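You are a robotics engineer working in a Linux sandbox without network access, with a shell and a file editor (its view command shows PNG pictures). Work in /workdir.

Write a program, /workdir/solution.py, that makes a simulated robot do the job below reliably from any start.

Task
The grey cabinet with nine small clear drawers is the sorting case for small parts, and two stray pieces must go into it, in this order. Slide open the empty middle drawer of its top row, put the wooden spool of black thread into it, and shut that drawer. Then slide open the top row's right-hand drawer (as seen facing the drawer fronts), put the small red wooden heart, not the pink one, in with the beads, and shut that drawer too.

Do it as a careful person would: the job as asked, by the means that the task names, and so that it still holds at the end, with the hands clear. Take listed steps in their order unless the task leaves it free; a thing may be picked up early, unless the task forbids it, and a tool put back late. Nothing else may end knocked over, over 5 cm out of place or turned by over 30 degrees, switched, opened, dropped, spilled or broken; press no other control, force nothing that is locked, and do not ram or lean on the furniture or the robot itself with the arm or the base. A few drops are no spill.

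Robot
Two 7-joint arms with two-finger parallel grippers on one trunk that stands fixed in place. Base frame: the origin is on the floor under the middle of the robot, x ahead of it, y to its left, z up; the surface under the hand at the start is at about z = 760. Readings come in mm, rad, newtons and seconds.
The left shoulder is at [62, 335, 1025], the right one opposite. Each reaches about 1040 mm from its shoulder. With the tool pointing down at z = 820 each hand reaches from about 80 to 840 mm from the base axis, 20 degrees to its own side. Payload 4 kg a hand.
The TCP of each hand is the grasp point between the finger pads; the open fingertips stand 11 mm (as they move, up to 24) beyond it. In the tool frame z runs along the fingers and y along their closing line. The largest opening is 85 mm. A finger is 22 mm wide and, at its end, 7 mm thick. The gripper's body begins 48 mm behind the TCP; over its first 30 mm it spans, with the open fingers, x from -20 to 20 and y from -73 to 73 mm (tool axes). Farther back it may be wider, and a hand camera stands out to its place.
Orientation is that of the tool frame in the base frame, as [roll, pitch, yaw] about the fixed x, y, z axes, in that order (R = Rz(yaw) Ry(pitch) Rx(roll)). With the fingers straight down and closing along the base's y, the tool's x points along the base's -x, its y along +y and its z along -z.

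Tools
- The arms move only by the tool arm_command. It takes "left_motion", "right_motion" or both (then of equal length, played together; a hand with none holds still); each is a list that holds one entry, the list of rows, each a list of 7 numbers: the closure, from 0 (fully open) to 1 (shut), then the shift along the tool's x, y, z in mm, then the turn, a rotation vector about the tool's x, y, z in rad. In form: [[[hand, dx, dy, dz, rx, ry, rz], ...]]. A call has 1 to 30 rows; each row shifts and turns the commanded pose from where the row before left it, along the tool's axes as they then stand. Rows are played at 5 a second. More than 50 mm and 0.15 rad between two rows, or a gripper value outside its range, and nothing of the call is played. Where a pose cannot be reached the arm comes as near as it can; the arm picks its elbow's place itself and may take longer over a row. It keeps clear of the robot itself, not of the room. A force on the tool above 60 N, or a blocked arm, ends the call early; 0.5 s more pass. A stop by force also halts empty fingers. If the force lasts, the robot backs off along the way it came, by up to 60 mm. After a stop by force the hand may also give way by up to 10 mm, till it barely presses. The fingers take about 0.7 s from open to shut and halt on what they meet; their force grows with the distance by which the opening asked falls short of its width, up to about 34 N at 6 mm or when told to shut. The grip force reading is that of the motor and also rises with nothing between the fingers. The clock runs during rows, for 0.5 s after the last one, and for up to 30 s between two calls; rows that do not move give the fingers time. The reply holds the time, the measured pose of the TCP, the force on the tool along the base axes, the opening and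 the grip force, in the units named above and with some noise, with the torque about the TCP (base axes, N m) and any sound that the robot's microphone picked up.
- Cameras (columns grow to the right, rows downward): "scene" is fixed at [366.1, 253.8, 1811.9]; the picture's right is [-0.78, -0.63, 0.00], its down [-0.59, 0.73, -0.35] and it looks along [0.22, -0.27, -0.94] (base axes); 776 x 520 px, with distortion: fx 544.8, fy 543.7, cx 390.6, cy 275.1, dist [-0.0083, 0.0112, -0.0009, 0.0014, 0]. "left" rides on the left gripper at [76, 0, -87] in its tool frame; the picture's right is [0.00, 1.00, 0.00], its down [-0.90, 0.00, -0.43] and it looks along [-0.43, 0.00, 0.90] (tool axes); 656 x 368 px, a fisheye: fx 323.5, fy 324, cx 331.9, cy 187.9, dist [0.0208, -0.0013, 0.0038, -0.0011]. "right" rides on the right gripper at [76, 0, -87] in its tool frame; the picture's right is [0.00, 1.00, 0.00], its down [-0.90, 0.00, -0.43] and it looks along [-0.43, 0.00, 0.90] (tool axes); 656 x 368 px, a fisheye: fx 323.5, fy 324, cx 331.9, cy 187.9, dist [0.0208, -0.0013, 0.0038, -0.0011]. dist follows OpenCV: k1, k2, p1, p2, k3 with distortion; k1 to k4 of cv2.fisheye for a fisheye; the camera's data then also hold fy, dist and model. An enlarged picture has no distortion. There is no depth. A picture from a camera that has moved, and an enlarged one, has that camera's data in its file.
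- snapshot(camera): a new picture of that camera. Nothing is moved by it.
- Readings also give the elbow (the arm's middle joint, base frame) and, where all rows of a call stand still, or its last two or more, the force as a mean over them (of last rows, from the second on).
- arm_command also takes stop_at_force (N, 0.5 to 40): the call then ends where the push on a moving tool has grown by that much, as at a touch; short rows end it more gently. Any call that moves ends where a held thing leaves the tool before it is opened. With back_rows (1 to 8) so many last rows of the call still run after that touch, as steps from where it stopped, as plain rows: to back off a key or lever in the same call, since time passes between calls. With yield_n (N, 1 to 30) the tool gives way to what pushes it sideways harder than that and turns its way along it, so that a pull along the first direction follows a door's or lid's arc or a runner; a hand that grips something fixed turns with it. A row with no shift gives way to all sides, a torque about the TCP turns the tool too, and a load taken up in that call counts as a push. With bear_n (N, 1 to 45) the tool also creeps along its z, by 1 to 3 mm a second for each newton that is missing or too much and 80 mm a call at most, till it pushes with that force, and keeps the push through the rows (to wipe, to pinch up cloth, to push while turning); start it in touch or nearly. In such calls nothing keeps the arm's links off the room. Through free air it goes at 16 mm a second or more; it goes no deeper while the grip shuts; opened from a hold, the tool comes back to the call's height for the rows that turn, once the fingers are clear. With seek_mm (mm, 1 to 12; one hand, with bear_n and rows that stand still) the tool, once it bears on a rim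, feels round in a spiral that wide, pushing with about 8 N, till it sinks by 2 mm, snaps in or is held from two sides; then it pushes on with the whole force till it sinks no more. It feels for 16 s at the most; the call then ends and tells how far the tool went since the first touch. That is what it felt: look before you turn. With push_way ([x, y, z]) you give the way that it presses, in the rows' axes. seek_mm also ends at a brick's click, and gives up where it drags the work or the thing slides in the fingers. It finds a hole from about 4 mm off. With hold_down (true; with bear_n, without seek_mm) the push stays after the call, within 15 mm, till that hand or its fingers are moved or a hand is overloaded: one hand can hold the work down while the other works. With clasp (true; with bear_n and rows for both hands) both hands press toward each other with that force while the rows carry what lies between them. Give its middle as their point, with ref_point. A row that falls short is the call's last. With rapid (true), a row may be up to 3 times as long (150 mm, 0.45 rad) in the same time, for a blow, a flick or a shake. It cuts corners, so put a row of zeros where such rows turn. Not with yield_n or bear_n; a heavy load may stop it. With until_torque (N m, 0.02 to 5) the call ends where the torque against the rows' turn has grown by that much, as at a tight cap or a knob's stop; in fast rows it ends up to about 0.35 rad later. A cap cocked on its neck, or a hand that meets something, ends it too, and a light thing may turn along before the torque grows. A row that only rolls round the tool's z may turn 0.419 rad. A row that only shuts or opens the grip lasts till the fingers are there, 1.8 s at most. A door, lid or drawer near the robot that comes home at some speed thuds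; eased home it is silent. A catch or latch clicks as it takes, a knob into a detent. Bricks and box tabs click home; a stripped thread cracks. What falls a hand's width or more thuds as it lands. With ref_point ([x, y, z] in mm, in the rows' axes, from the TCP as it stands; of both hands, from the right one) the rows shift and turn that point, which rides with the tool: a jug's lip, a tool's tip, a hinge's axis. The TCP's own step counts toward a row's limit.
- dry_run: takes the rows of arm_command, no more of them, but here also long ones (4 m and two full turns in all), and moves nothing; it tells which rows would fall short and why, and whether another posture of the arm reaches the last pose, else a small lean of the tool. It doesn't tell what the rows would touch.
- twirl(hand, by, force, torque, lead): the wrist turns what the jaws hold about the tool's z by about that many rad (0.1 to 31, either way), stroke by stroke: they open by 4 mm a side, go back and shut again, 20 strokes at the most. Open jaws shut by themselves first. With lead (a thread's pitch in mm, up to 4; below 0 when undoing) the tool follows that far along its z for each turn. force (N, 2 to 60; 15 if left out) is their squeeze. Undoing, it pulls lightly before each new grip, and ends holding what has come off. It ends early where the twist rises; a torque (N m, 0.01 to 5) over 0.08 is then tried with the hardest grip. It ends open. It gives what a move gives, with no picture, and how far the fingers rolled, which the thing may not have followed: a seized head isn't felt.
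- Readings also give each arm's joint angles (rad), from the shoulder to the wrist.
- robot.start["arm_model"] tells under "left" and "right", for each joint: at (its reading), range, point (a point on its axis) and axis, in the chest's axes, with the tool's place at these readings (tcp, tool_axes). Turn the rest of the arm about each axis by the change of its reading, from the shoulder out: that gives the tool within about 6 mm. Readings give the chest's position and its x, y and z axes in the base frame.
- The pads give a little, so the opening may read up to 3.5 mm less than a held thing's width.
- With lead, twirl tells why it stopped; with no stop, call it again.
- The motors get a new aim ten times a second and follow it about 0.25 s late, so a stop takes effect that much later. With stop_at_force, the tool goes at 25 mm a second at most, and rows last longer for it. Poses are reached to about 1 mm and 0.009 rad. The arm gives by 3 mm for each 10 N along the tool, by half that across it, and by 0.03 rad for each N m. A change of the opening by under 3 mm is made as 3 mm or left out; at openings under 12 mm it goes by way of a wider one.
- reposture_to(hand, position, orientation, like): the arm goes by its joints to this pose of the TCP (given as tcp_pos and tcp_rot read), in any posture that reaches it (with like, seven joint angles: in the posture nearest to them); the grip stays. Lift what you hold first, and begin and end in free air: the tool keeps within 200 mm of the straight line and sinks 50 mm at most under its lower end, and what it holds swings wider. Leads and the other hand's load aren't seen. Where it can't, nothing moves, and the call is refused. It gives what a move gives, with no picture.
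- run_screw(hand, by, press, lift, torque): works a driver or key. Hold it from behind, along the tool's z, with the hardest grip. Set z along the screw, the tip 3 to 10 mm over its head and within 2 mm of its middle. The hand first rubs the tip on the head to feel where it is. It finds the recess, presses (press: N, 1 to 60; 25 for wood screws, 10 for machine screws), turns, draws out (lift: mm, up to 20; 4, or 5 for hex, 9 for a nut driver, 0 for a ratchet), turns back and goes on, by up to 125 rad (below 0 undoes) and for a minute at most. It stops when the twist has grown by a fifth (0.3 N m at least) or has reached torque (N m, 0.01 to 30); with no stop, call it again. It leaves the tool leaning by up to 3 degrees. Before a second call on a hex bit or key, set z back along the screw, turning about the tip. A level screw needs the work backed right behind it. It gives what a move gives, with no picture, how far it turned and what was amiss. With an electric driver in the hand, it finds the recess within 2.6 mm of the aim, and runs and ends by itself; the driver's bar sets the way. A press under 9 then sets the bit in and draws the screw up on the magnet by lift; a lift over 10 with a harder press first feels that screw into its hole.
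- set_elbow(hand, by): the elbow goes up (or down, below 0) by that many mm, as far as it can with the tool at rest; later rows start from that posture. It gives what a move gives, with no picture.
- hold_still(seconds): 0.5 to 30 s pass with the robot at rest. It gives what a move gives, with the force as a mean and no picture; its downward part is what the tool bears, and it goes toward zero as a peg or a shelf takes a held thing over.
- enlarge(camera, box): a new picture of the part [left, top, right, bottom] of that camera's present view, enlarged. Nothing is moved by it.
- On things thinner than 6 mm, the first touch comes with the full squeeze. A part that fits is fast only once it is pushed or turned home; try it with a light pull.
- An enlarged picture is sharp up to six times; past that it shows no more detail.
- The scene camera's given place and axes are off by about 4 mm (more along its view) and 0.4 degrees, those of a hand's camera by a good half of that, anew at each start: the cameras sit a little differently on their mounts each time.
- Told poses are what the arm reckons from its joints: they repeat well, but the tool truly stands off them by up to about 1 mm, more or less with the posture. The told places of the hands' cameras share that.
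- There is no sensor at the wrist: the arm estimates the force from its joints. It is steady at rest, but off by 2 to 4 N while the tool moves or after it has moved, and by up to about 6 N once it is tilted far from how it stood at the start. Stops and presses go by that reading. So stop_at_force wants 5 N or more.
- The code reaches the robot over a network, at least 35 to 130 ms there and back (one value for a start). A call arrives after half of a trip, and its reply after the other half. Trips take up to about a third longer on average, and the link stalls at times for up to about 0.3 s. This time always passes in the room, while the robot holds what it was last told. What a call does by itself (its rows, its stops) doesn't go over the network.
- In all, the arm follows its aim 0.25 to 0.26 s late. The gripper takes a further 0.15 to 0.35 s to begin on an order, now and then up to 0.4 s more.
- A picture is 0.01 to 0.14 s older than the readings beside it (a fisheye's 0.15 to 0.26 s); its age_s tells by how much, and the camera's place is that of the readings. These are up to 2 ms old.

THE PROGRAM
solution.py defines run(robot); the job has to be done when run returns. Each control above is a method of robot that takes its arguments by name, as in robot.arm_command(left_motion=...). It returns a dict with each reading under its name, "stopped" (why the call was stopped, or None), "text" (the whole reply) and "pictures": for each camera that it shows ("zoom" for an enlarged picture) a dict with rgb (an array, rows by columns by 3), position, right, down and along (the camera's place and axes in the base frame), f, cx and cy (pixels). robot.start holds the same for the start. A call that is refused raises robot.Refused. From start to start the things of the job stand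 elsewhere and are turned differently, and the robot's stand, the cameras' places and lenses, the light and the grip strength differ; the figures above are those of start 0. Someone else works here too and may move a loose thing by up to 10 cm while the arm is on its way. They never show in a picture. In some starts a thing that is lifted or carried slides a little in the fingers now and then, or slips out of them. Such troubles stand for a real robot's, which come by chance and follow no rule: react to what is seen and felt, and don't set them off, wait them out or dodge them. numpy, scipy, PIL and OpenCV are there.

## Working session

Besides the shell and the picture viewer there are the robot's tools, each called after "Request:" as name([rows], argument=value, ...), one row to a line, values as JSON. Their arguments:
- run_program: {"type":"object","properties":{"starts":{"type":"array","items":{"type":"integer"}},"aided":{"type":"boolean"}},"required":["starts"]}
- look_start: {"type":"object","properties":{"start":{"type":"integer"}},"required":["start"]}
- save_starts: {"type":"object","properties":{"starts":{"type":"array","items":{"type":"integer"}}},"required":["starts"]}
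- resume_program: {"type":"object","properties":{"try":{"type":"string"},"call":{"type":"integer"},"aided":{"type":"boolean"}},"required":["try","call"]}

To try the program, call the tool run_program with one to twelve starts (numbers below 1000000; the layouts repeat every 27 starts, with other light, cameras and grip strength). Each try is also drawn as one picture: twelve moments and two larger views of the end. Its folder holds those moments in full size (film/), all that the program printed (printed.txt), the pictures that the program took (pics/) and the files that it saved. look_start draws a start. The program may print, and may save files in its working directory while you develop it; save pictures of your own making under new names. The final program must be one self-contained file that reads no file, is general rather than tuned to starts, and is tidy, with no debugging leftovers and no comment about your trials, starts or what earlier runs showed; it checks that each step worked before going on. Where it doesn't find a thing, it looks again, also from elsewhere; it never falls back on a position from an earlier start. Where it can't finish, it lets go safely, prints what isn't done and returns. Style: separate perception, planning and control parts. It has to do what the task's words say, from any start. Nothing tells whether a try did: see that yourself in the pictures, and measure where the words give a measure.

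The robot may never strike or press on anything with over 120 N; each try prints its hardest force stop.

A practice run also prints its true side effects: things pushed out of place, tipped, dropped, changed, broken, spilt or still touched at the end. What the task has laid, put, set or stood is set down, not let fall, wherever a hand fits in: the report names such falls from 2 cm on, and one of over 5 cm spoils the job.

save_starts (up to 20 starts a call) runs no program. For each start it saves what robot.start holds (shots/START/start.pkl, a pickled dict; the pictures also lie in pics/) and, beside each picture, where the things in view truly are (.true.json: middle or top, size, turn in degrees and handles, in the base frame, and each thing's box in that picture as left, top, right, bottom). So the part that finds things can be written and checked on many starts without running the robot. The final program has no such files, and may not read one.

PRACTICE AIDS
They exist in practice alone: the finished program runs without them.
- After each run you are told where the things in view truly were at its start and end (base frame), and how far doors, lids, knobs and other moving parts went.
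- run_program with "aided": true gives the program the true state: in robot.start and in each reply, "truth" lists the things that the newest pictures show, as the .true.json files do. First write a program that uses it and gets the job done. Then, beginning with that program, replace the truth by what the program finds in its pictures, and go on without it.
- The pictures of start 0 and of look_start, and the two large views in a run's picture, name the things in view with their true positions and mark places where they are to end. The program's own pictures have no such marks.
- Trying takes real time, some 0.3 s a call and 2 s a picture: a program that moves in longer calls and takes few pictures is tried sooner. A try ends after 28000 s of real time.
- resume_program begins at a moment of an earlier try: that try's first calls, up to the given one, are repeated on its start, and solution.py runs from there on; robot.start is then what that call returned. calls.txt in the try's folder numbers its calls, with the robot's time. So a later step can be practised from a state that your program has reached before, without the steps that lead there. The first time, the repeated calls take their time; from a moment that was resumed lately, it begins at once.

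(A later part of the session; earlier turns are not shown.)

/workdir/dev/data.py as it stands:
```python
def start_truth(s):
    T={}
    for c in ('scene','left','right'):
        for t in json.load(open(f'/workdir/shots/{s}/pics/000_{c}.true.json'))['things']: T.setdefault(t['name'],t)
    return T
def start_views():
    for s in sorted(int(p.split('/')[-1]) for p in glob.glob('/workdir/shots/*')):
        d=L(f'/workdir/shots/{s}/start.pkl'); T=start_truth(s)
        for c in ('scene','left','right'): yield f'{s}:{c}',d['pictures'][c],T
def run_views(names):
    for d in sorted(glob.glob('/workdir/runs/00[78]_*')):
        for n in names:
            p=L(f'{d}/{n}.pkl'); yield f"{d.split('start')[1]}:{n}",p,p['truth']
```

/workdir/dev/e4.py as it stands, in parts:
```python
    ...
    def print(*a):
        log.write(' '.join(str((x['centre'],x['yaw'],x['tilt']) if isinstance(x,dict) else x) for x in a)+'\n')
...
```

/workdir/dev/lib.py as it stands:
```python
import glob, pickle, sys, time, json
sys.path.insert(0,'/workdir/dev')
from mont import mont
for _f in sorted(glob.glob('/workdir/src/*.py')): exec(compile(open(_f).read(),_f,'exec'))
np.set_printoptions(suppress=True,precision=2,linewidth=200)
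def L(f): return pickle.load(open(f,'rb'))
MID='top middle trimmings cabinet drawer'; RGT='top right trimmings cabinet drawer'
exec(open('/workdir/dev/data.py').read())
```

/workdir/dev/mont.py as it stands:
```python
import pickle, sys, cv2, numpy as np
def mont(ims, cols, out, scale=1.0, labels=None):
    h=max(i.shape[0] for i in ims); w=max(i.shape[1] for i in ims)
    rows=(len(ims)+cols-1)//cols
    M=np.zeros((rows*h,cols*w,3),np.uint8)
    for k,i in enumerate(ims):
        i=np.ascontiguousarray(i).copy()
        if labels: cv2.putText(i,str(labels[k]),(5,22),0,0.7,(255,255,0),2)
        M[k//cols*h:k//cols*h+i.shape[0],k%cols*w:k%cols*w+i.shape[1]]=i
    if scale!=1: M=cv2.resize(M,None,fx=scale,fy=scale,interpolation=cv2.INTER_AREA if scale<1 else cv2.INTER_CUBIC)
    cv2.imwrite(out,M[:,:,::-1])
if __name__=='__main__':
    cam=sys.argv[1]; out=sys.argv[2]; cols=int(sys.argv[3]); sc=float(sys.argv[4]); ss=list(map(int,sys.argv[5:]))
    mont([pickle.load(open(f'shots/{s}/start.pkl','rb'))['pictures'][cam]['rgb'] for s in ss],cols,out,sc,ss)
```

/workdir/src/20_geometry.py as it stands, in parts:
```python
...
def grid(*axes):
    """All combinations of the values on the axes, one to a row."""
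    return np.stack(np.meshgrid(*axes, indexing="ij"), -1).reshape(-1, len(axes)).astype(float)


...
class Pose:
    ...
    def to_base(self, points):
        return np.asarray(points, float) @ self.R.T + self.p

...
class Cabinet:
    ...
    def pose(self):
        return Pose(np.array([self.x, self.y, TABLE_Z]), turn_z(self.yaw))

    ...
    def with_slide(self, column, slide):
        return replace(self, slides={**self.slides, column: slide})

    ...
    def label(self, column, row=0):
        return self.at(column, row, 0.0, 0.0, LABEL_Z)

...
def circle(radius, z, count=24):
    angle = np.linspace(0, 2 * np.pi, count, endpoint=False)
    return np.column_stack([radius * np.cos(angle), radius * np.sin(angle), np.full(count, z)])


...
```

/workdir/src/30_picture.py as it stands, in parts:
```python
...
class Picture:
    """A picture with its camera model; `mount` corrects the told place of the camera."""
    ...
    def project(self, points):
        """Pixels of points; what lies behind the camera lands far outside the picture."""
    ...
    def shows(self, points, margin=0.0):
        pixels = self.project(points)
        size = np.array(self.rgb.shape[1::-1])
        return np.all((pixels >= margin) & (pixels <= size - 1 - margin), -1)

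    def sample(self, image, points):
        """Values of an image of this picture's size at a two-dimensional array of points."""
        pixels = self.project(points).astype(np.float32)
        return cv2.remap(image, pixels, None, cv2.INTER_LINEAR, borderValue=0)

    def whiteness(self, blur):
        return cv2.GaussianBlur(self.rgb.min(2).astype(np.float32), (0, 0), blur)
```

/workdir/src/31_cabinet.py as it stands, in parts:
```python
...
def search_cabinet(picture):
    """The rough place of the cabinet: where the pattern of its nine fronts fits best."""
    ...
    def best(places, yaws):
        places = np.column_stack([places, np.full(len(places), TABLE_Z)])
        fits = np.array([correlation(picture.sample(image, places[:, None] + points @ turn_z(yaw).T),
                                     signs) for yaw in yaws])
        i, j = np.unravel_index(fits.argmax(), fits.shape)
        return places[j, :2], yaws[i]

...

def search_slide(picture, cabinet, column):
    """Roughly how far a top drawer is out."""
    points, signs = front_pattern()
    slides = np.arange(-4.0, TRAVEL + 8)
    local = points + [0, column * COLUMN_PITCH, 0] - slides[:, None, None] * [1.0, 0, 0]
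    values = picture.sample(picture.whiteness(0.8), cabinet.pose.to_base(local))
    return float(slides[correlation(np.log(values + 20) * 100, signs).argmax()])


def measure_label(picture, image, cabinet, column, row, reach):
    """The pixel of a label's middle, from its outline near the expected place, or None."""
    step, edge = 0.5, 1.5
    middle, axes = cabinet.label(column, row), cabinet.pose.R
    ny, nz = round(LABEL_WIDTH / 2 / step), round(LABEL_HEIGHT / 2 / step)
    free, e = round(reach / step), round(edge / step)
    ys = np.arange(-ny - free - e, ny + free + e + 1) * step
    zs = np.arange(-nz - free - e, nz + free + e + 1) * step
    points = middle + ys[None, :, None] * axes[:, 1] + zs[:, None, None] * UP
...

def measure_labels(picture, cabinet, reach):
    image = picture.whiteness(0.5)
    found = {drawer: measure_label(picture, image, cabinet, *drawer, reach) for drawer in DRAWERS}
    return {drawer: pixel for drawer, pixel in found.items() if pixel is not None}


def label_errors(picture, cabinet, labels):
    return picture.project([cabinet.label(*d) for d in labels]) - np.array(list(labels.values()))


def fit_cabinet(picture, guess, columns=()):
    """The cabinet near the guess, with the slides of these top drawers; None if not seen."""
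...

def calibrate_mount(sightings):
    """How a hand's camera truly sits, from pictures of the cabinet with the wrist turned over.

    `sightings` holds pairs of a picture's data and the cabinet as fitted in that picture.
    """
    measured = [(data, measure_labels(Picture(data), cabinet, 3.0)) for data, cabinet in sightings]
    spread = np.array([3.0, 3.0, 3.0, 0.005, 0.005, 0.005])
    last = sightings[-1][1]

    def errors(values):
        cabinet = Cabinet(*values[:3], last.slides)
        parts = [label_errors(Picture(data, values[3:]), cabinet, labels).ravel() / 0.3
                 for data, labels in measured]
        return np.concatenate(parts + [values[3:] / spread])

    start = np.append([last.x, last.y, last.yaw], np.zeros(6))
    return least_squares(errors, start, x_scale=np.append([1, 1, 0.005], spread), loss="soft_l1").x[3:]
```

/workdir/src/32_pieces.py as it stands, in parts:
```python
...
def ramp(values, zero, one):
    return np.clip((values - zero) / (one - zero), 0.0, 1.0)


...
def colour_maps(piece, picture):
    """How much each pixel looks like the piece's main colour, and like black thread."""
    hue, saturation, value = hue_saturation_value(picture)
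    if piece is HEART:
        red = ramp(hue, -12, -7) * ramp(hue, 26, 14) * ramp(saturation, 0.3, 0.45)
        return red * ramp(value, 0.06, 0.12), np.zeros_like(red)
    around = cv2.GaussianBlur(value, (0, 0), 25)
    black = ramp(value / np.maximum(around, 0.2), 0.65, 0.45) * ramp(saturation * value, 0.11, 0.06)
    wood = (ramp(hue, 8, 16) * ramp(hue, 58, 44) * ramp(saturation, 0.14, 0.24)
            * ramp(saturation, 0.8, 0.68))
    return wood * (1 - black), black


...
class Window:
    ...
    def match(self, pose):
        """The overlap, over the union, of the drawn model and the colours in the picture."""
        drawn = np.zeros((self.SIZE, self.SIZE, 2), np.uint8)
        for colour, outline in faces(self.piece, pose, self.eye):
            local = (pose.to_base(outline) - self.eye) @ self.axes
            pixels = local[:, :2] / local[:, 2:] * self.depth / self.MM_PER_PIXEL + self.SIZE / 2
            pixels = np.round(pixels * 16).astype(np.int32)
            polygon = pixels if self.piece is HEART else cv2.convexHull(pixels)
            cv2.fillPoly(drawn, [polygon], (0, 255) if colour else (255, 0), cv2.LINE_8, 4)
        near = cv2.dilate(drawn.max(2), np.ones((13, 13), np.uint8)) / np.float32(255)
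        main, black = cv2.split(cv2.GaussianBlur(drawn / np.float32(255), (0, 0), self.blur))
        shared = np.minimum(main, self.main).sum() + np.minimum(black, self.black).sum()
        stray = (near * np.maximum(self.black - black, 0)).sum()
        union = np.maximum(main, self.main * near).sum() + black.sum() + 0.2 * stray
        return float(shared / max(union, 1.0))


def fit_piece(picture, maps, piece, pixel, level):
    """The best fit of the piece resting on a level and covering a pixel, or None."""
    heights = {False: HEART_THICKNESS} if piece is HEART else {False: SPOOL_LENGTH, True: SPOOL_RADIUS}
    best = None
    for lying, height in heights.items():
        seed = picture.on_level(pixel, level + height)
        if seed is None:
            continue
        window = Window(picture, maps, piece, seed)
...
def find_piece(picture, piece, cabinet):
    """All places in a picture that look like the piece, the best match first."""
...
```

View /workdir/view/false.png

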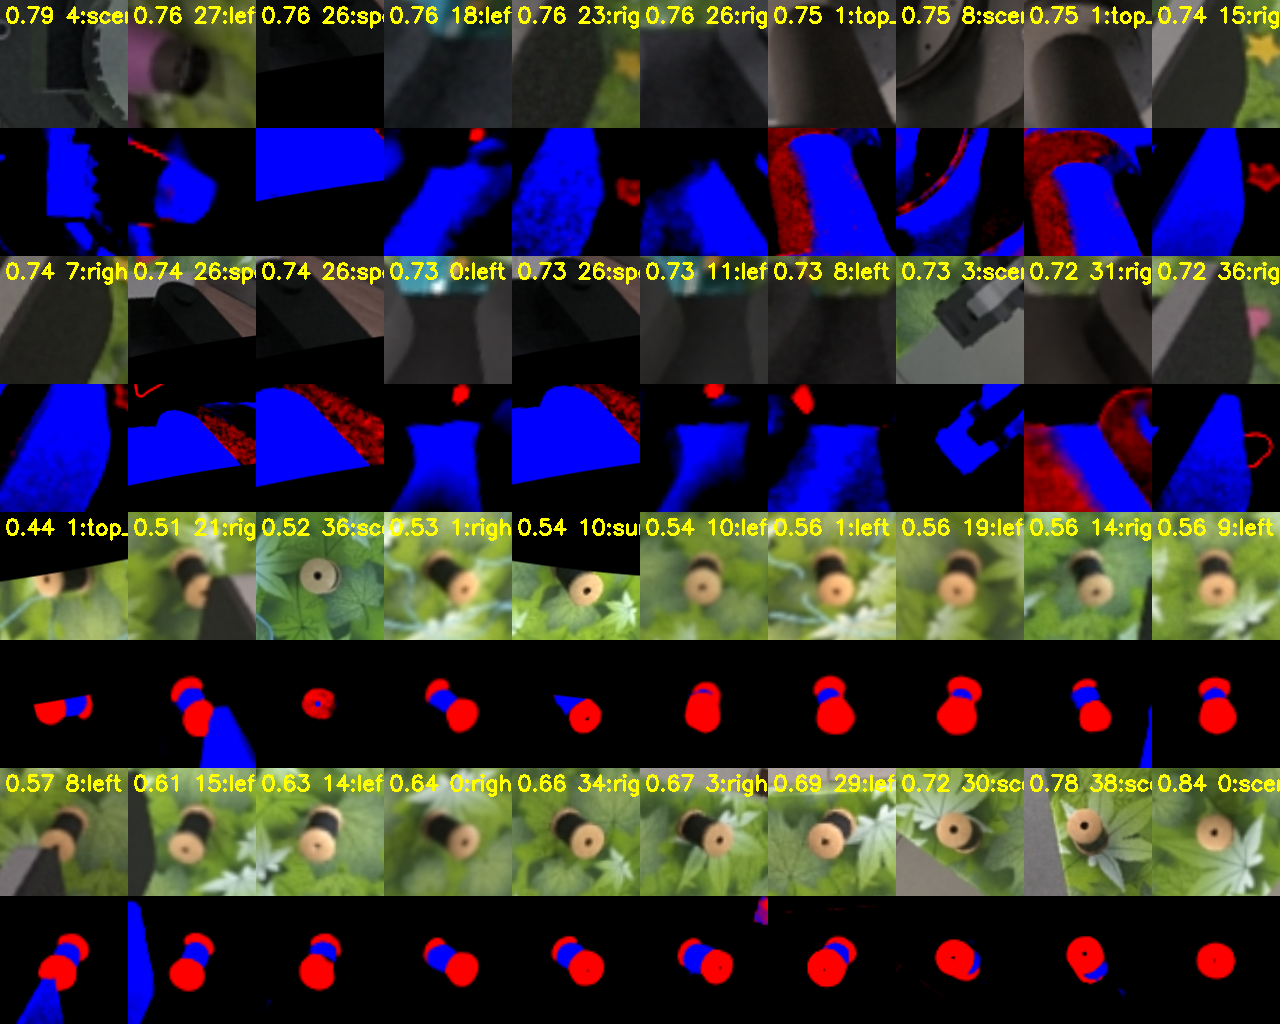

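```bash
cd /workdir && python3 - <<'E'
p='src/32_pieces.py'; s=open(p).read()
old=s[s.index('        shared = np.minimum(main'):s.index('def fit_piece')]
new='''        shared, union = np.minimum(main, self.main).sum(), np.maximum(main, self.main * near).sum()
        stray = (near * np.maximum(self.black - black, 0)).sum()
        both = (shared + np.minimum(black, self.black).sum()) / (union + black.sum() + 0.2 * stray + 1)
        return float(np.sqrt(both * shared / (union + 1)))


'''
s=s.replace(old,new)
s=s.replace("""    black = ramp(value / np.maximum(around, 0.2), 0.65, 0.45) * ramp(saturation * value, 0.11, 0.06)
""","""    black = ramp(value / np.maximum(around, 0.2), 0.75, 0.5) * ramp(saturation * value, 0.13, 0.08)
""")
open(p,'w').write(s)
E
cat > dev/t10.py <<'E'
exec(open('/workdir/dev/lib.py').read())
import itertools
def cab(T): 
    h=T[MID]['handles'][0]; return Cabinet(h[0]+7.6+T[MID]['now'],h[1],0,{0:T[MID]['now'],-1:T[RGT]['now']})
ims=[];lab=[]
for name,p,T in run_views(['spool_put','heart_put']):
    P=Picture(p); c=cab(T); pc,k=(SPOOL,'thread spool') if 'spool' in name else (HEART,'wooden heart')
    F=find_piece(P,pc,c); C=np.array(T[k]['centre'])
    print(name,C,c.slides,[(round(f.match,2),(f.pose.p-C).round().tolist(),f.level) for f in F[:3]])
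    ims.append(p['rgb'][:,130:530]); lab.append(name)
mont(ims,5,'view/put.png',0.8,lab)
for d,n in (('12','pre_s1'),('12','post_s1'),('12','heart0'),('12','pre_o1'),('12','post_s0'),('1','pre_o1'),('1','post_o1'),('1','pre_s1')):
    p=L(f'runs/008_start{d}/{n}.pkl'); T=p['truth']; C=np.array(T['thread spool']['centre']); P=Picture(p)
    print(d,n,C,P.shows(C*1.),[(round(f.match,2),(f.pose.p-C).round().tolist(),f.level) for f in find_piece(P,SPOOL,cab(T))[:3]])
E
(python3 dev/t8.py > /tmp/t8.txt &  python3 dev/t10.py; wait; cat /tmp/t8.txt)
```

```text
0:spool_put [679.  70. 934.] {0: 109.9, -1: 0.0} [(np.float64(0.87), [0.0, 1.0, 0.0], 913.0), (np.float64(0.33), [81.0, -469.0, -160.0], 760.0), (np.float64(0.31), [-5.0, -438.0, -160.0], 760.0)]
0:heart_put [692. -47. 915.] {0: 0.0, -1: 113.1} [(np.float64(0.89), [-1.0, 1.0, 0.0], 913.0), (np.float64(0.68), [-146.0, -68.0, -152.0], 760.0)]
1:spool_put [596. 365. 774.] {0: 109.9, -1: 0.0} [(np.float64(0.68), [-2.0, 8.0, 0.0], 760.0), (np.float64(0.35), [83.0, -790.0, 0.0], 760.0), (np.float64(0.29), [168.0, -815.0, 0.0], 760.0)]
1:heart_put [691. -95. 915.] {0: 0.0, -1: 114.7} [(np.float64(0.89), [3.0, 1.0, 0.0], 913.0), (np.float64(0.66), [-159.0, -67.0, -152.0], 760.0)]
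10:spool_put [682.  19. 934.] {0: 110.6, -1: 0.0} [(np.float64(0.86), [-2.0, 1.0, 0.0], 913.0), (np.float64(0.4), [-227.0, -206.0, -160.0], 760.0), (np.float64(0.38), [-249.0, -224.0, -160.0], 760.0)]
10:heart_put [692. -96. 915.] {0: 0.0, -1: 112.7} [(np.float64(0.92), [-2.0, -0.0, 0.0], 913.0), (np.float64(0.64), [-166.0, -68.0, -152.0], 760.0)]
11:spool_put [682.  21. 934.] {0: 111.1, -1: 0.0} [(np.float64(0.89), [2.0, 0.0, 0.0], 913.0), (np.float64(0.31), [81.0, -472.0, -160.0], 760.0), (np.float64(0.26), [-6.0, -446.0, -160.0], 760.0)]
11:heart_put [693. -91. 915.] {0: 0.0, -1: 112.5} [(np.float64(0.93), [-1.0, 1.0, 0.0], 913.0), (np.float64(0.59), [-164.0, -75.0, -152.0], 760.0)]
12:spool_put [ 797. -104.  774.] {0: 108.6, -1: 0.0} [(np.float64(0.67), [-1.0, -1.0, 0.0], 760.0), (np.float64(0.31), [-34.0, -370.0, 0.0], 760.0), (np.float64(0.3), [74.0, -407.0, 0.0], 760.0)]
12:heart_put [ 791. -145.  915.] {0: 0.0, -1: 113.3} [(np.float64(0.9), [1.0, -0.0, 0.0], 913.0), (np.float64(0.72), [-114.0, -62.0, -152.0], 760.0)]
15:spool_put [733.  21. 934.] {0: 109.9, -1: 0.0} [(np.float64(0.87), [1.0, -1.0, 0.0], 913.0), (np.float64(0.3), [80.0, -469.0, -160.0], 760.0), (np.float64(0.26), [-1.0, -439.0, -160.0], 760.0)]
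15:heart_put [650. -34. 762.] {0: 0.0, -1: 0.0} [(np.float64(0.9), [0.0, 4.0, 0.0], 760.0)]
26:spool_put [732.  70. 934.] {0: 112.7, -1: 0.0} [(np.float64(0.9), [1.0, -3.0, 0.0], 913.0), (np.float64(0.41), [-331.0, -660.0, -160.0], 760.0), (np.float64(0.41), [-382.0, -573.0, -160.0], 760.0)]
26:heart_put [745. -48. 915.] {0: 0.0, -1: 114.1} [(np.float64(0.87), [-3.0, -1.0, 0.0], 913.0), (np.float64(0.72), [-116.0, -67.0, -152.0], 760.0)]
12 pre_s1 [ 797. -104.  774.] True [(np.float64(0.76), [4.0, 1.0, 0.0], 760.0), (np.float64(0.39), [195.0, -381.0, 0.0], 760.0), (np.float64(0.32), [102.0, -398.0, 0.0], 760.0)]
12 post_s1 [ 797. -104.  774.] True [(np.float64(0.74), [3.0, -0.0, 0.0], 760.0), (np.float64(0.3), [183.0, -377.0, 0.0], 760.0), (np.float64(0.3), [92.0, -399.0, 0.0], 760.0)]
12 heart0 [ 797. -104.  774.] True [(np.float64(0.64), [-1.0, -2.0, 0.0], 760.0)]
12 pre_o1 [ 797. -104.  774.] True [(np.float64(0.76), [1.0, 1.0, 0.0], 760.0), (np.float64(0.3), [83.0, -402.0, 0.0], 760.0), (np.float64(0.27), [-29.0, -374.0, 0.0], 760.0)]
12 post_s0 [ 797. -104.  774.] True [(np.float64(0.75), [3.0, -0.0, 0.0], 760.0), (np.float64(0.28), [83.0, -405.0, 0.0], 760.0)]
1 pre_o1 [596. 365. 774.] True [(np.float64(0.57), [-5.0, 5.0, 0.0], 760.0), (np.float64(0.3), [334.0, 163.0, 0.0], 760.0), (np.float64(0.3), [197.0, -820.0, 0.0], 760.0)]
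1 post_o1 [596. 365. 774.] True [(np.float64(0.62), [1.0, 8.0, 0.0], 760.0), (np.float64(0.54), [450.0, 403.0, 0.0], 760.0), (np.float64(0.34), [217.0, -816.0, 0.0], 760.0)]
1 pre_s1 [596. 365. 774.] True [(np.float64(0.57), [7.0, 1.0, 0.0], 760.0), (np.float64(0.36), [204.0, -815.0, 0.0], 760.0), (np.float64(0.3), [287.0, -791.0, 0.0], 760.0)]
('spool', 'scene') match [0.54 0.74 0.77] err [ 6.48 14.03] yaw [0. 0.] miss 11 bad [(np.float64(0.5), '19:scene', [356.0, -219.0, 782.0]), (np.float64(0.46), '37:scene', [1040.0, -273.0, 782.0])] t 1.3
('red heart', 'scene') match [0.8  0.86 0.9 ] err [ 6.49 13.55] yaw [1.29 3.83] miss  bad [(np.float64(0.58), '5:scene', [1070.0, -272.0, 762.0]), (np.float64(0.54), '27:scene', [1015.0, -215.0, 762.0])] t 0.2
('spool', 'left') match [0.62 0.66 0.7 ] err [3.47 7.44] yaw [0. 0.] miss  bad [(np.float64(0.61), '8:left', [619.0, -135.0, 774.0]), (np.float64(0.61), '15:left', [861.0, -436.0, 774.0])] t 2.2
('red heart', 'left') match [0.7  0.82 0.85] err [ 4.26 10.14] yaw [  1.94 132.88] miss  bad [(np.float64(0.62), '27:left', [1061.0, -291.0, 762.0]), (np.float64(0.56), '27:left', [662.0, -412.0, 762.0])] t 0.1
('spool', 'right') match [0.37 0.66 0.69] err [ 4.38 17.74] yaw [0. 0.] miss  bad [(np.float64(0.67), '21:right', [660.0, 84.0, 774.0]), (np.float64(0.62), '19:right', [1031.0, 772.0, 774.0])] t 1.8
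('red heart', 'right') match [0.75 0.83 0.87] err [3.42 7.7 ] yaw [2.22 6.94] miss  bad [(np.float64(0.5), '7:right', [1065.0, -335.0, 762.0]), (np.float64(0.49), '31:right', [1055.0, -288.0, 762.0])] t 0.2
('spool', 'survey_left') match [0.67 0.68 0.7 ] err [4.42 5.49] yaw [0. 0.] miss  bad [(np.float64(0.47), '26:survey_left', [925.0, -388.0, 774.0]), (np.float64(0.44), '12:survey_left', [982.0, -490.0, 774.0])] t 0.8
('red heart', 'survey_left') match [0.84 0.85 0.85] err [4.89 7.15] yaw [1.68 4.5 ] miss  bad [] t 0.1
('spool', 'survey_right') match [0.6  0.63 0.67] err [4.15 6.35] yaw [0. 0.] miss  bad [(np.float64(0.47), '1:survey_right', [1064.0, -226.0, 774.0]), (np.float64(0.46), '11:survey_right', [1074.0, -193.0, 774.0])] t 0.8
('red heart', 'survey_right') match [0.88 0.89 0.9 ] err [2.77 6.93] yaw [0.39 1.99] miss  bad [] t 0.0
('spool', 'top_left') match [0.7  0.76 0.8 ] err [2.91 4.11] yaw [0. 0.] miss  bad [(np.float64(0.47), '1:top_left', [277.0, 78.0, 774.0]), (np.float64(0.41), '1:top_left', [250.0, 76.0, 774.0])] t 0.6
('red heart', 'top_left') match [0.76 0.85 0.9 ] err [5.22 8.3 ] yaw [ 2.4  19.85] miss  bad [(np.float64(0.41), '1:top_left', [255.0, -600.0, 762.0]), (np.float64(0.41), '1:top_left', [278.0, -536.0, 762.0])] t 0.1
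('spool', 'top_right') match [0.47 0.63 0.69] err [2.81 5.5 ] yaw [0. 0.] miss  bad [(np.float64(0.45), '0:top_right', [318.0, -590.0, 774.0]), (np.float64(0.45), '1:top_right', [323.0, -610.0, 774.0])] t 0.7
('red heart', 'top_right') match [0.41 0.7  0.89] err [ 4.17 11.58] yaw [  3.89 154.44] miss  bad [] t 0.1
('red heart', 'heart0') match [0.92 0.92 0.93] err [2.74 3.34] yaw [1.05 2.42] miss  bad [] t 0.1
('red heart', 'heart1') match [0.91 0.91 0.93] err [2.61 3.41] yaw [0.94 2.76] miss  bad [] t 0.0
('spool', 'spool0') match [0.84 0.88 0.89] err [2.18 4.81] yaw [0. 0.] miss  bad [(np.float64(0.43), '11:spool0', [310.0, -377.0, 774.0]), (np.float64(0.4), '10:spool0', [356.0, -306.0, 774.0])] t 0.6
('red heart', 'spool0') match [0.81 0.86 0.9 ] err [ 4.56 13.25] yaw [  3.48 132.75] miss  bad [(np.float64(0.39), '1:spool0', [342.0, -272.0, 762.0])] t 0.1
('spool', 'spool1') match [0.84 0.85 0.88] err [1.79 4.34] yaw [0. 0.] miss  bad [(np.float64(0.44), '11:spool1', [367.0, -22.0, 774.0]), (np.float64(0.43), '11:spool1', [344.0, -308.0, 774.0])] t 0.4
('red heart', 'spool1') match [0.79 0.8  0.86] err [ 5.62 13.66] yaw [  1.6  135.08] miss  bad [] t 0.0
```

View /workdir/view/put.png

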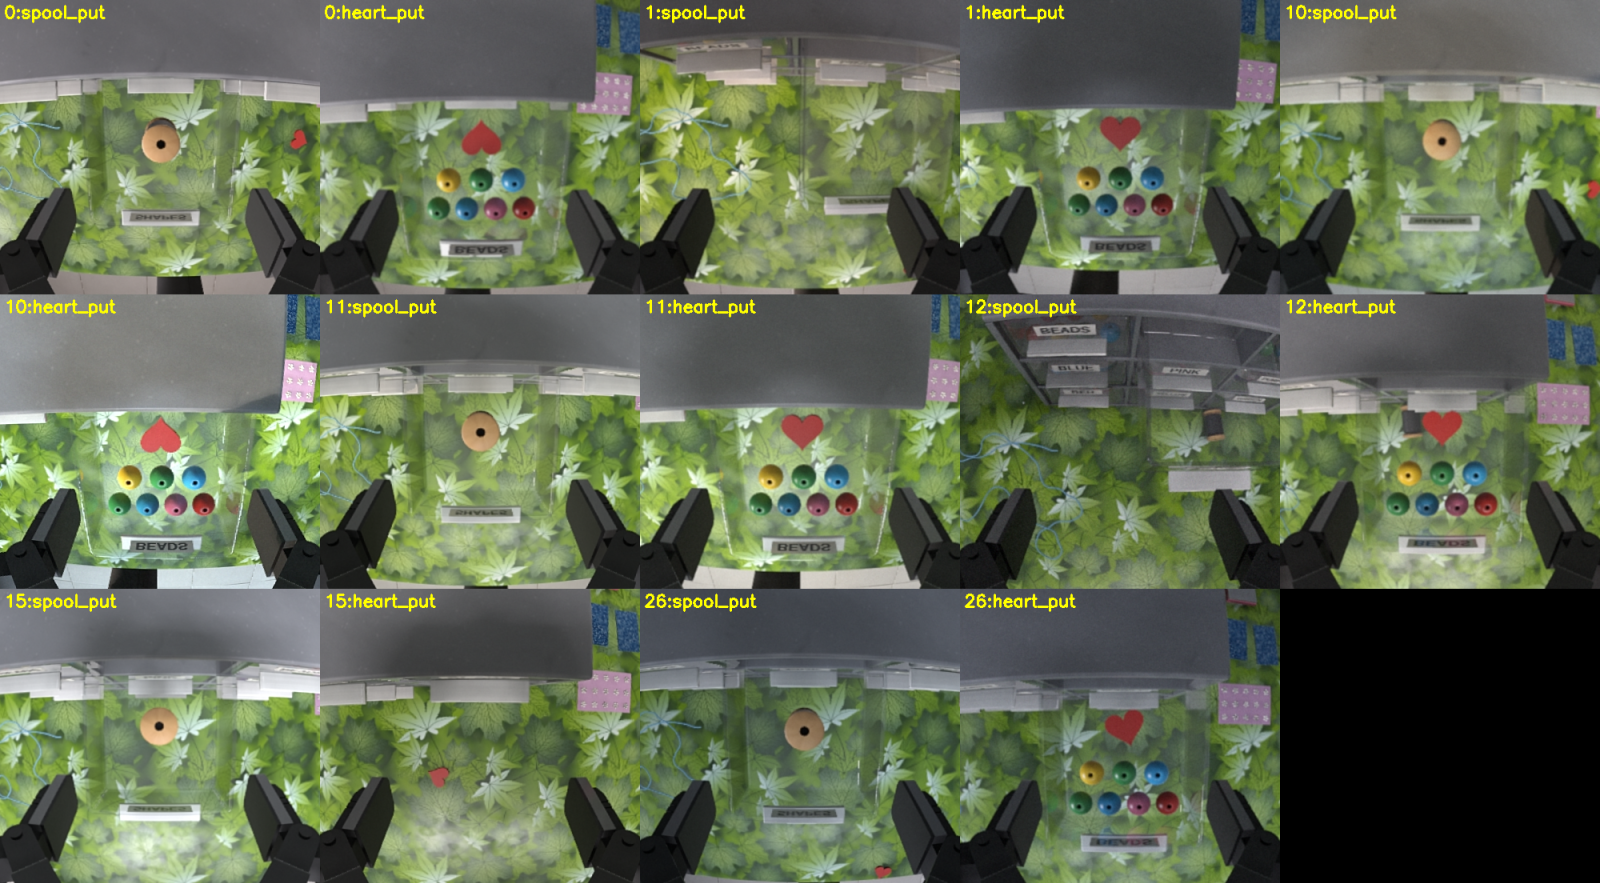

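```bash
cd /workdir && python3 - <<'E'
p='src/31_cabinet.py'; s=open(p).read()
i=s.index('def calibrate_mount')
s=s[:i]+'''def calibrate_mount(views):
    """How a hand's camera truly sits, and the cabinet, from views with the wrist turned over.

    `views` holds pairs of a picture's data and the cabinet's rough place in that picture.
    Returns None if the labels are not seen well in all of them.
    """
    spread = np.array([3.0, 3.0, 3.0, 0.005, 0.005, 0.005])
    rough = views[-1][1]
    values = np.append([rough.x, rough.y, rough.yaw], np.zeros(6))
    measured = [(data, measure_labels(Picture(data), cabinet, 8.0)) for data, cabinet in views]

    def misfits(v):
        return [label_errors(Picture(data, v[3:]), Cabinet(*v[:3]), labels) for data, labels in measured]

    def errors(v):
        return np.append(np.vstack(misfits(v)) / 0.3, v[3:] / spread)

    for reach in (4.0, 2.5, 2.5):
        if any(len(labels) < 4 for _, labels in measured):
            return None
        values = least_squares(errors, values, x_scale=np.append([1, 1, 0.005], spread), loss="soft_l1").x
        measured = [(data, measure_labels(Picture(data, values[3:]), Cabinet(*values[:3]), reach))
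                    for data, _ in views]
    if any(len(labels) < 5 for _, labels in measured) or np.median(np.abs(np.vstack(misfits(values)))) > 0.6:
        return None
    return values[3:], Cabinet(*values[:3])
'''
open(p,'w').write(s)
E
cat > dev/t11.py <<'E'
exec(open('/workdir/dev/lib.py').read())
def cab(T): 
    h=T[MID]['handles'][0]; return Cabinet(h[0]+7.6+T[MID]['now'],h[1],0,{0:T[MID]['now'],-1:T[RGT]['now']})
for d in sorted(glob.glob('runs/00[78]_*')):
    M={}
    for h in ('left','right'):
        V=[]
        for n in ('survey_','front_'):
            p=L(f'{d}/{n}{h}.pkl'); V.append((p,search_cabinet(Picture(p))))
        r=calibrate_mount(V); t=cab(p['truth'])
        M[h],c=r; print(d[-7:],h,np.array([c.x-t.x,c.y-t.y,np.degrees(c.yaw)]),M[h][:3],np.degrees(M[h][3:]))
    for tag,h,col in (('o0','right',0),('s0','right',0),('o1','left',-1),('s1','right',-1)):
        out=[]
        for w in ('pre_','post_'):
            p=L(f'{d}/{w}{tag}.pkl'); t=cab(p['truth']); P=Picture(p,M[h])
            f=fit_cabinet(P,c,(col,))
            if f is None: out.append(f'{w}{tag} NONE {t.slides}'); continue
            c=f
            out.append(f"{w}{tag} n{len(measure_labels(P,c,2.5))} {np.array([c.x-t.x,c.y-t.y,np.degrees(c.yaw),c.out(col)-t.out(col)])}")
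        print('    ',*out)
E
python3 dev/t11.py
```

```text
_start0 left [-1.29 -0.42 -0.03] [ 0.37  1.09 -0.07] [-0.1   0.32 -0.01]
_start0 right [-0.58  0.34 -0.01] [-0.1   0.02 -2.39] [ 0.06  0.26 -0.05]
     pre_o0 n9 [-0.69 -0.16 -0.02 -0.13] post_o0 n8 [-0.78 -0.22 -0.04 -0.12]
     pre_s0 n7 [-0.46  0.14 -0.05 -0.27] post_s0 n9 [-0.01  0.31  0.17 -0.22]
     pre_o1 n9 [-0.87  0.14  0.05 -0.4 ] post_o1 n8 [-0.48 -0.01  0.24  0.4 ]
     pre_s1 n7 [ 0.16  0.35  0.2  -0.15] post_s1 n9 [-0.28 -0.25  0.25 -0.61]
_start1 left [1.3  1.78 0.34] [0.99 1.43 1.5 ] [-0.16  0.02  0.36]
_start1 right [ 1.19 -0.7  -0.04] [ 1.45  0.55 -2.36] [-0.27  0.02 -0.12]
     pre_o0 n9 [ 1.4  -0.85  0.06  0.05] post_o0 n8 [ 1.31 -1.35 -0.13  0.37]
     pre_s0 n8 [ 1.07 -1.12 -0.12  0.23] post_s0 n9 [ 1.43 -1.28 -0.18  0.15]
     pre_o1 n9 [ 1.01  0.44 -0.01 -0.03] post_o1 n8 [1.99 2.41 0.68 1.28]
     pre_s1 n7 [ 1.04 -0.88  0.1   0.19] post_s1 n9 [ 1.9  -0.56  0.17  0.04]
start10 left [-0.98 -0.15  0.19] [ 1.15  0.18 -0.61] [-0.04 -0.02 -0.07]
start10 right [-0.47  0.5  -0.01] [-0.87 -2.17 -2.2 ] [-0.03  0.06 -0.19]
     pre_o0 n9 [ 0.43  0.74  0.07 -0.09] post_o0 NONE {0: 110.6, -1: 0.0}
     pre_s0 n8 [ 0.73  0.83 -0.04  0.16] post_s0 n9 [0.89 0.52 0.24 0.19]
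     pre_o1 n9 [ 0.04  0.03  0.25 -0.22] post_o1 n8 [-0.36  0.47  0.25  0.12]
     pre_s1 n8 [0.93 1.5  0.33 1.46] post_s1 n9 [-0.07  0.43  0.22 -0.  ]
start11 left [-0.09 -0.99  0.12] [0.72 1.77 0.66] [-0.17  0.09 -0.09]
start11 right [ 0.13 -0.08  0.02] [ 0.72 -0.3   4.86] [ 0.09 -0.02  0.16]
     pre_o0 n9 [-1.07 -0.49 -0.01  0.46] post_o0 n8 [-0.57 -0.98 -0.11  0.13]
     pre_s0 n8 [-0.36 -0.98 -0.1   0.27] post_s0 n9 [-0.35  0.11 -0.45  0.14]
     pre_o1 n9 [-0.24 -0.53 -0.45  0.08] post_o1 n8 [ 0.1  -1.16  0.01  0.09]
     pre_s1 n8 [-0.73  0.3  -0.28 -0.3 ] post_s1 n9 [-0.08  0.37 -0.38  0.07]
start12 left [ 3.13 -1.   -0.13] [ 0.35 -1.56  4.75] [-0.03 -0.01 -0.11]
start12 right [ 1.33 -1.   -0.05] [-0.1   0.52 -1.14] [-0.05  0.02  0.08]
     pre_o0 n9 [ 0.96 -0.79 -0.01  0.26] post_o0 n8 [ 1.57 -0.74  0.01  0.5 ]
     pre_s0 n8 [ 1.44 -0.75  0.02  0.5 ] post_s0 n9 [ 0.78 -0.94 -0.37  0.17]
     pre_o1 n9 [ 2.14 -1.41 -0.4   0.43] post_o1 n8 [ 2.36 -1.28 -0.4   0.33]
     pre_s1 n8 [ 1.52 -0.6  -0.23  0.11] post_s1 n9 [ 1.47 -0.65 -0.34  0.02]
start15 left [-0.4  -1.42 -0.08] [ 0.72  1.54 -3.22] [-0.1   0.09  0.11]
start15 right [-2.23 -0.38 -0.05] [ 1.48  1.66 -0.22] [0.03 0.22 0.01]
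     pre_o0 n9 [-0.97 -0.33 -0.11 -0.3 ] post_o0 n8 [-1.1  -0.16  0.02  0.22]
     pre_s0 n7 [-1.03 -0.23 -0.02  0.19] post_s0 n9 [-1.24 -0.84 -0.14 -0.39]
     pre_o1 n9 [-0.1  -1.68 -0.02 -0.22] post_o1 n9 [ 0.3  -1.76 -0.05 -0.25]
     pre_s1 n9 [-1.29 -0.63 -0.1  -0.55] post_s1 n9 [-0.67 -0.48 -0.09 -0.26]
start26 left [-0.5  -2.19 -0.12] [-0.56  0.18  4.94] [-0.03  0.08 -0.06]
start26 right [-0.17 -0.83 -0.11] [-0.64 -1.1  -4.32] [ 0.   -0.09  0.07]
     pre_o0 n9 [-0.35 -1.08 -0.08  0.16] post_o0 n8 [ 0.2  -1.54 -0.06  0.22]
     pre_s0 n8 [ 0.19 -1.37 -0.02  0.01] post_s0 n9 [-0.42 -1.06 -0.08  0.28]
     pre_o1 n9 [-0.29 -2.59 -0.16 -0.15] post_o1 n8 [ 0.14 -2.32 -0.12 -0.15]
     pre_s1 n8 [ 0.02 -0.92 -0.08  0.17] post_s1 n9 [ 0.32 -0.85 -0.04  0.01]
```

```bash
cd /workdir && cat > dev/t12.py <<'E'
exec(open('/workdir/dev/lib.py').read())
def cab(T): 
    h=T[MID]['handles'][0]; return Cabinet(h[0]+7.6+T[MID]['now'],h[1],0,{0:T[MID]['now'],-1:T[RGT]['now']})
ims=[]
for d,n,h,col in (('10','post_o0','right',0),('1','post_o1','left',-1),('10','pre_s1','right',-1),('0','post_o0','right',0)):
    d=glob.glob(f'runs/00[78]_start{d}')[0]
    V=[]
    for k in ('survey_','front_'):
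        p=L(f'{d}/{k}{h}.pkl'); V.append((p,search_cabinet(Picture(p))))
    m,c=calibrate_mount(V); p=L(f'{d}/{n}.pkl'); t=cab(p['truth']); P=Picture(p,m)
    print(search_slide(P,t,col),t.slides)
    im=p['rgb'].copy(); lab=measure_labels(P,t,8); print({k:e.round(1).tolist() for k,e in zip(lab,label_errors(P,t,lab))})
    for k,px in lab.items(): cv2.circle(im,tuple(int(round(v)) for v in px),2,(255,0,0),-1)
    ims.append(im)
mont(ims,2,'view/x.png',1.2)
E
python3 dev/t12.py
```

```text
89.0 {0: 110.6, -1: 0.0}
{(1, 0): [1.0, 0.5], (0, 0): [1.5, 0.9], (-1, 0): [0.7, 0.7], (1, 1): [1.0, 0.5], (0, 1): [1.0, 0.6], (-1, 1): [0.6, 0.6], (1, 2): [0.9, 0.8], (-1, 2): [0.8, 0.4]}
112.0 {0: 0.0, -1: 113.9}
{(1, 0): [1.7, 0.1], (-1, 0): [1.6, 2.0], (1, 1): [1.6, 0.2], (0, 1): [1.8, 0.9], (-1, 1): [2.0, 1.8], (1, 2): [1.4, 0.3], (0, 2): [1.5, 0.9]}
111.0 {0: 0.0, -1: 112.7}
{(1, 0): [1.1, 0.1], (0, 0): [1.3, 0.4], (-1, 0): [1.3, 0.1], (1, 1): [1.0, 0.1], (0, 1): [1.2, 0.3], (-1, 1): [1.0, 1.0], (1, 2): [0.9, 0.1], (0, 2): [1.1, 0.4]}
111.0 {0: 109.9, -1: 0.0}
{(1, 0): [-0.2, -0.4], (0, 0): [-0.2, -0.6], (-1, 0): [-0.5, -0.3], (1, 1): [-0.0, -0.3], (0, 1): [-0.0, -0.4], (-1, 1): [-0.4, -0.5], (1, 2): [-0.1, -0.6], (-1, 2): [-0.3, -0.6]}
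```

View /workdir/view/x.png

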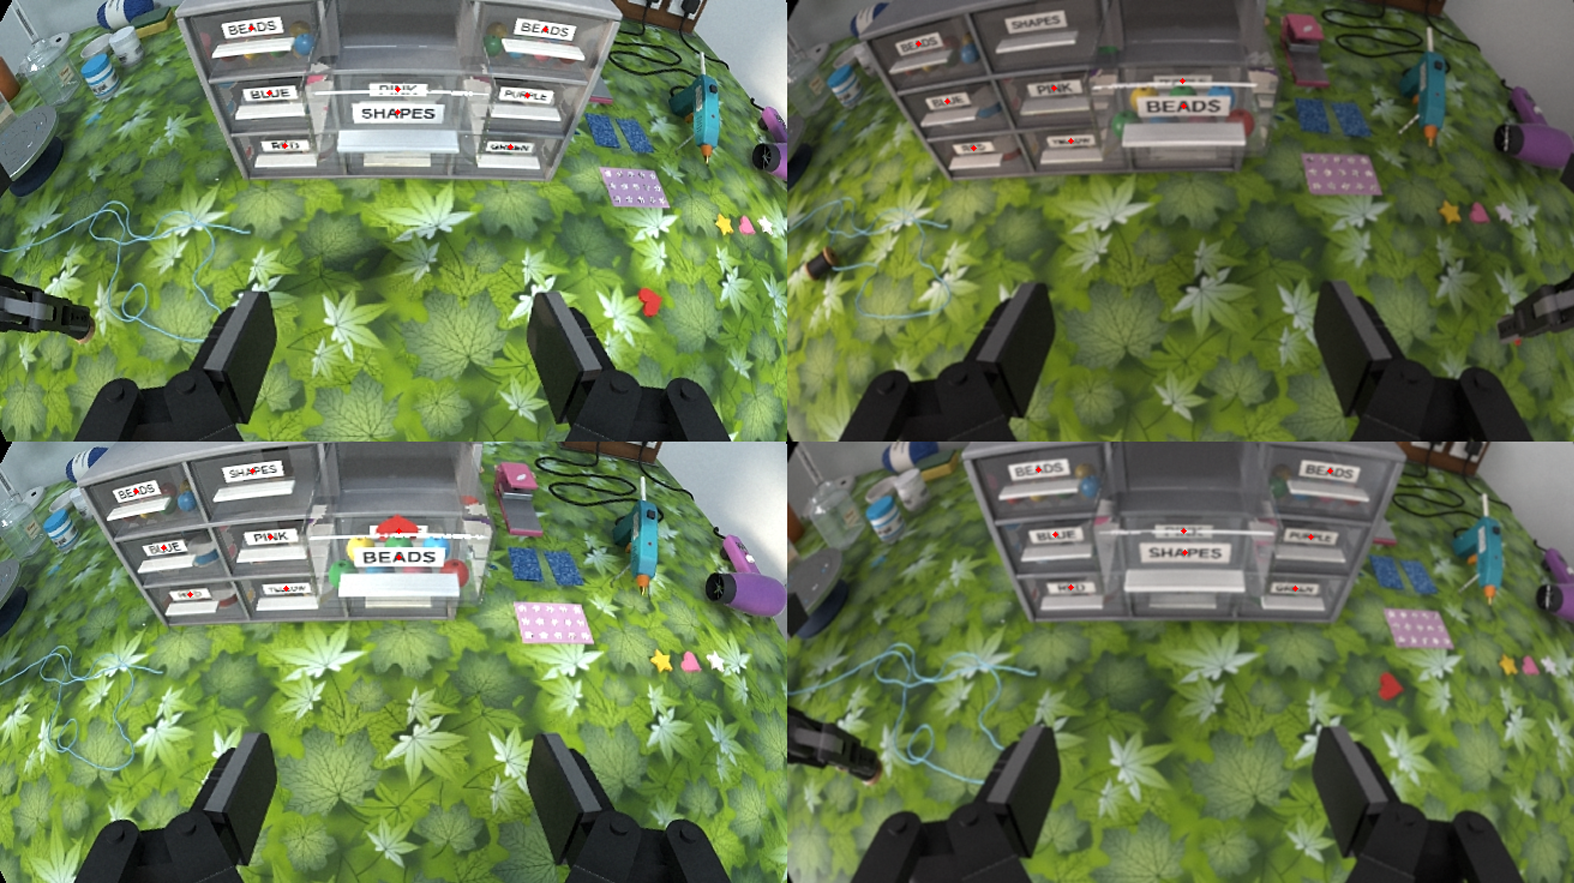

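```bash
cd /workdir && python3 - <<'E'
p='src/31_cabinet.py'; s=open(p).read()
i=s.index('def search_slide'); j=s.index('def measure_label(')
s=s[:i]+'''def search_slide(picture, cabinet, column):
    """Roughly how far a top drawer is out: where the edges of its label and tab show best."""
    edges = [([0, side * LABEL_WIDTH / 2, LABEL_Z + z], [0, side, 0]) for side in (-1, 1) for z in (-3, 3)]
    edges += [([0, y, LABEL_Z + LABEL_HEIGHT / 2], [0, 0, 0.7]) for y in (-21, 0, 21)]
    edges += [([-x * TAB_DEPTH, side * TAB_WIDTH / 2, TAB_Z], [0, side, 0]) for side in (-1, 1) for x in (0.5, 0.9)]
    edges += [([-TAB_DEPTH, y, TAB_Z - 2], [0, 0, -1]) for y in (-27, 0, 27)]
    points, outward = np.array(edges, float).transpose(1, 0, 2)
    tries = grid(np.arange(-4.0, TRAVEL + 8), [-1.5, 0.0, 1.5], [0.0])
    local = points + [0, column * COLUMN_PITCH, 0] - tries[:, None]
    image = picture.whiteness(0.6)
    inside, outside = (picture.sample(image, cabinet.pose.to_base(local + step * outward)) for step in (-2, 2))
    return float(tries[np.sqrt(np.maximum(inside - outside, 0)).sum(1).argmax(), 0])


'''+s[j:]
i=s.index('def measure_labels'); j=s.index('def calibrate_mount')
s=s[:i]+'''def measure_labels(picture, cabinet, reach, drawers=DRAWERS):
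    image = picture.whiteness(0.5)
    found = {drawer: measure_label(picture, image, cabinet, *drawer, reach) for drawer in drawers}
    return {drawer: pixel for drawer, pixel in found.items() if pixel is not None}


def label_errors(picture, cabinet, labels):
    return picture.project([cabinet.label(*d) for d in labels]) - np.array(list(labels.values()))


def fit_cabinet(picture, cabinet, column):
    """The cabinet near where it was, with the slide of one top drawer; None if not seen well."""
    def build(values):
        return Cabinet(*values[:3], {**cabinet.slides, column: values[3]})

    def refit(guess, labels):
        start, scale = np.array([guess.x, guess.y, guess.yaw, guess.out(column)]), np.array([1, 1, 0.005, 1])
        return build(least_squares(
            lambda v: np.append(label_errors(picture, build(v), labels), 0.01 * (v - start) / scale),
            start, x_scale=scale, loss="soft_l1", f_scale=0.7).x)

    beside = [drawer for drawer in DRAWERS if drawer[0] != column]
    labels = measure_labels(picture, cabinet, 8.0, beside)
    if len(labels) < 4:
        return None
    found = refit(cabinet, labels)
    found = found.with_slide(column, search_slide(picture, found, column))
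    drawers = DRAWERS if found.out(column) < 10 else beside + [(column, 0)]
    for reach in (4.0, 2.5):
        labels = measure_labels(picture, found, reach, drawers)
        if len(labels) < 5:
            return None
        found = refit(found, labels)
    errors = np.linalg.norm(label_errors(picture, found, labels), axis=1)
    good = {drawer for drawer, error in zip(labels, errors) if error < 2.0}
    return found if len(good) >= 5 and (column, 0) in good else None


'''+s[j:]
open(p,'w').write(s)
E
sed -i 's/fit_cabinet(P,c,(col,))/fit_cabinet(P,c,col)/' dev/t11.py; python3 dev/t11.py | grep -v '^_\?start'
```

```text
     pre_o0 n9 [-0.68 -0.16 -0.03 -0.12] post_o0 n8 [-0.78 -0.25 -0.04 -0.11]
     pre_s0 n7 [-0.46  0.14 -0.05 -0.27] post_s0 n9 [-0.01  0.31  0.17 -0.21]
     pre_o1 n9 [-0.87  0.14  0.05 -0.4 ] post_o1 n8 [-0.52 -0.02  0.22  0.33]
     pre_s1 n7 [ 0.16  0.35  0.2  -0.16] post_s1 n9 [-0.29 -0.25  0.25 -0.62]
     pre_o0 n9 [ 1.4  -0.85  0.06  0.05] post_o0 n8 [ 1.46 -1.33 -0.13  0.52]
     pre_s0 n8 [ 1.06 -1.1  -0.12  0.21] post_s0 n9 [ 1.43 -1.28 -0.18  0.15]
     pre_o1 n9 [ 1.01  0.44 -0.01 -0.02] post_o1 n8 [2.09 2.5  0.72 1.47]
     pre_s1 n7 [ 1.04 -0.88  0.11  0.19] post_s1 n9 [ 1.9  -0.56  0.17  0.04]
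     pre_o0 n9 [ 0.43  0.74  0.07 -0.08] post_o0 n8 [ 0.85  0.94 -0.04 -0.03]
     pre_s0 n8 [ 0.64  0.81 -0.04  0.07] post_s0 n9 [0.89 0.52 0.24 0.15]
     pre_o1 n9 [ 0.03  0.03  0.26 -0.23] post_o1 n8 [-0.35  0.5   0.25  0.15]
     pre_s1 n8 [0.98 1.58 0.35 1.54] post_s1 n9 [-0.07  0.43  0.22 -0.01]
     pre_o0 n9 [-1.07 -0.49 -0.01  0.46] post_o0 n8 [-0.43 -1.   -0.12  0.27]
     pre_s0 n8 [-0.32 -0.95 -0.1   0.31] post_s0 n9 [-0.35  0.11 -0.45  0.14]
     pre_o1 n9 [-0.24 -0.53 -0.45  0.08] post_o1 n8 [ 0.07 -1.18  0.    0.05]
     pre_s1 n8 [-0.81  0.24 -0.31 -0.45] post_s1 n9 [-0.08  0.37 -0.38  0.07]
     pre_o0 n9 [ 0.96 -0.79 -0.01  0.26] post_o0 n8 [ 1.59 -0.75  0.01  0.52]
     pre_s0 n8 [ 1.5  -0.73  0.03  0.56] post_s0 n9 [ 0.78 -0.95 -0.37  0.17]
     pre_o1 n9 [ 2.14 -1.41 -0.4   0.43] post_o1 n8 [ 2.2  -1.41 -0.45  0.06]
     pre_s1 n8 [ 1.44 -0.65 -0.26 -0.03] post_s1 n9 [ 1.47 -0.65 -0.34  0.02]
     pre_o0 n9 [-0.97 -0.33 -0.11 -0.3 ] post_o0 n8 [-1.12 -0.16  0.02  0.2 ]
     pre_s0 n7 [-1.03 -0.23 -0.02  0.19] post_s0 n9 [-1.24 -0.84 -0.14 -0.38]
     pre_o1 n9 [-0.1  -1.67 -0.03 -0.22] post_o1 n9 [ 0.3  -1.77 -0.05 -0.25]
     pre_s1 n9 [-1.29 -0.63 -0.1  -0.54] post_s1 n9 [-0.67 -0.48 -0.09 -0.25]
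     pre_o0 n9 [-0.35 -1.08 -0.08  0.16] post_o0 n8 [ 0.15 -1.53 -0.06  0.17]
     pre_s0 n8 [ 0.24 -1.39 -0.03  0.07] post_s0 n9 [-0.42 -1.06 -0.08  0.28]
     pre_o1 n9 [-0.29 -2.59 -0.16 -0.15] post_o1 n8 [ 0.08 -2.35 -0.14 -0.24]
     pre_s1 n8 [-0.13 -0.96 -0.13 -0.1 ] post_s1 n9 [ 0.32 -0.85 -0.04  0.02]
```

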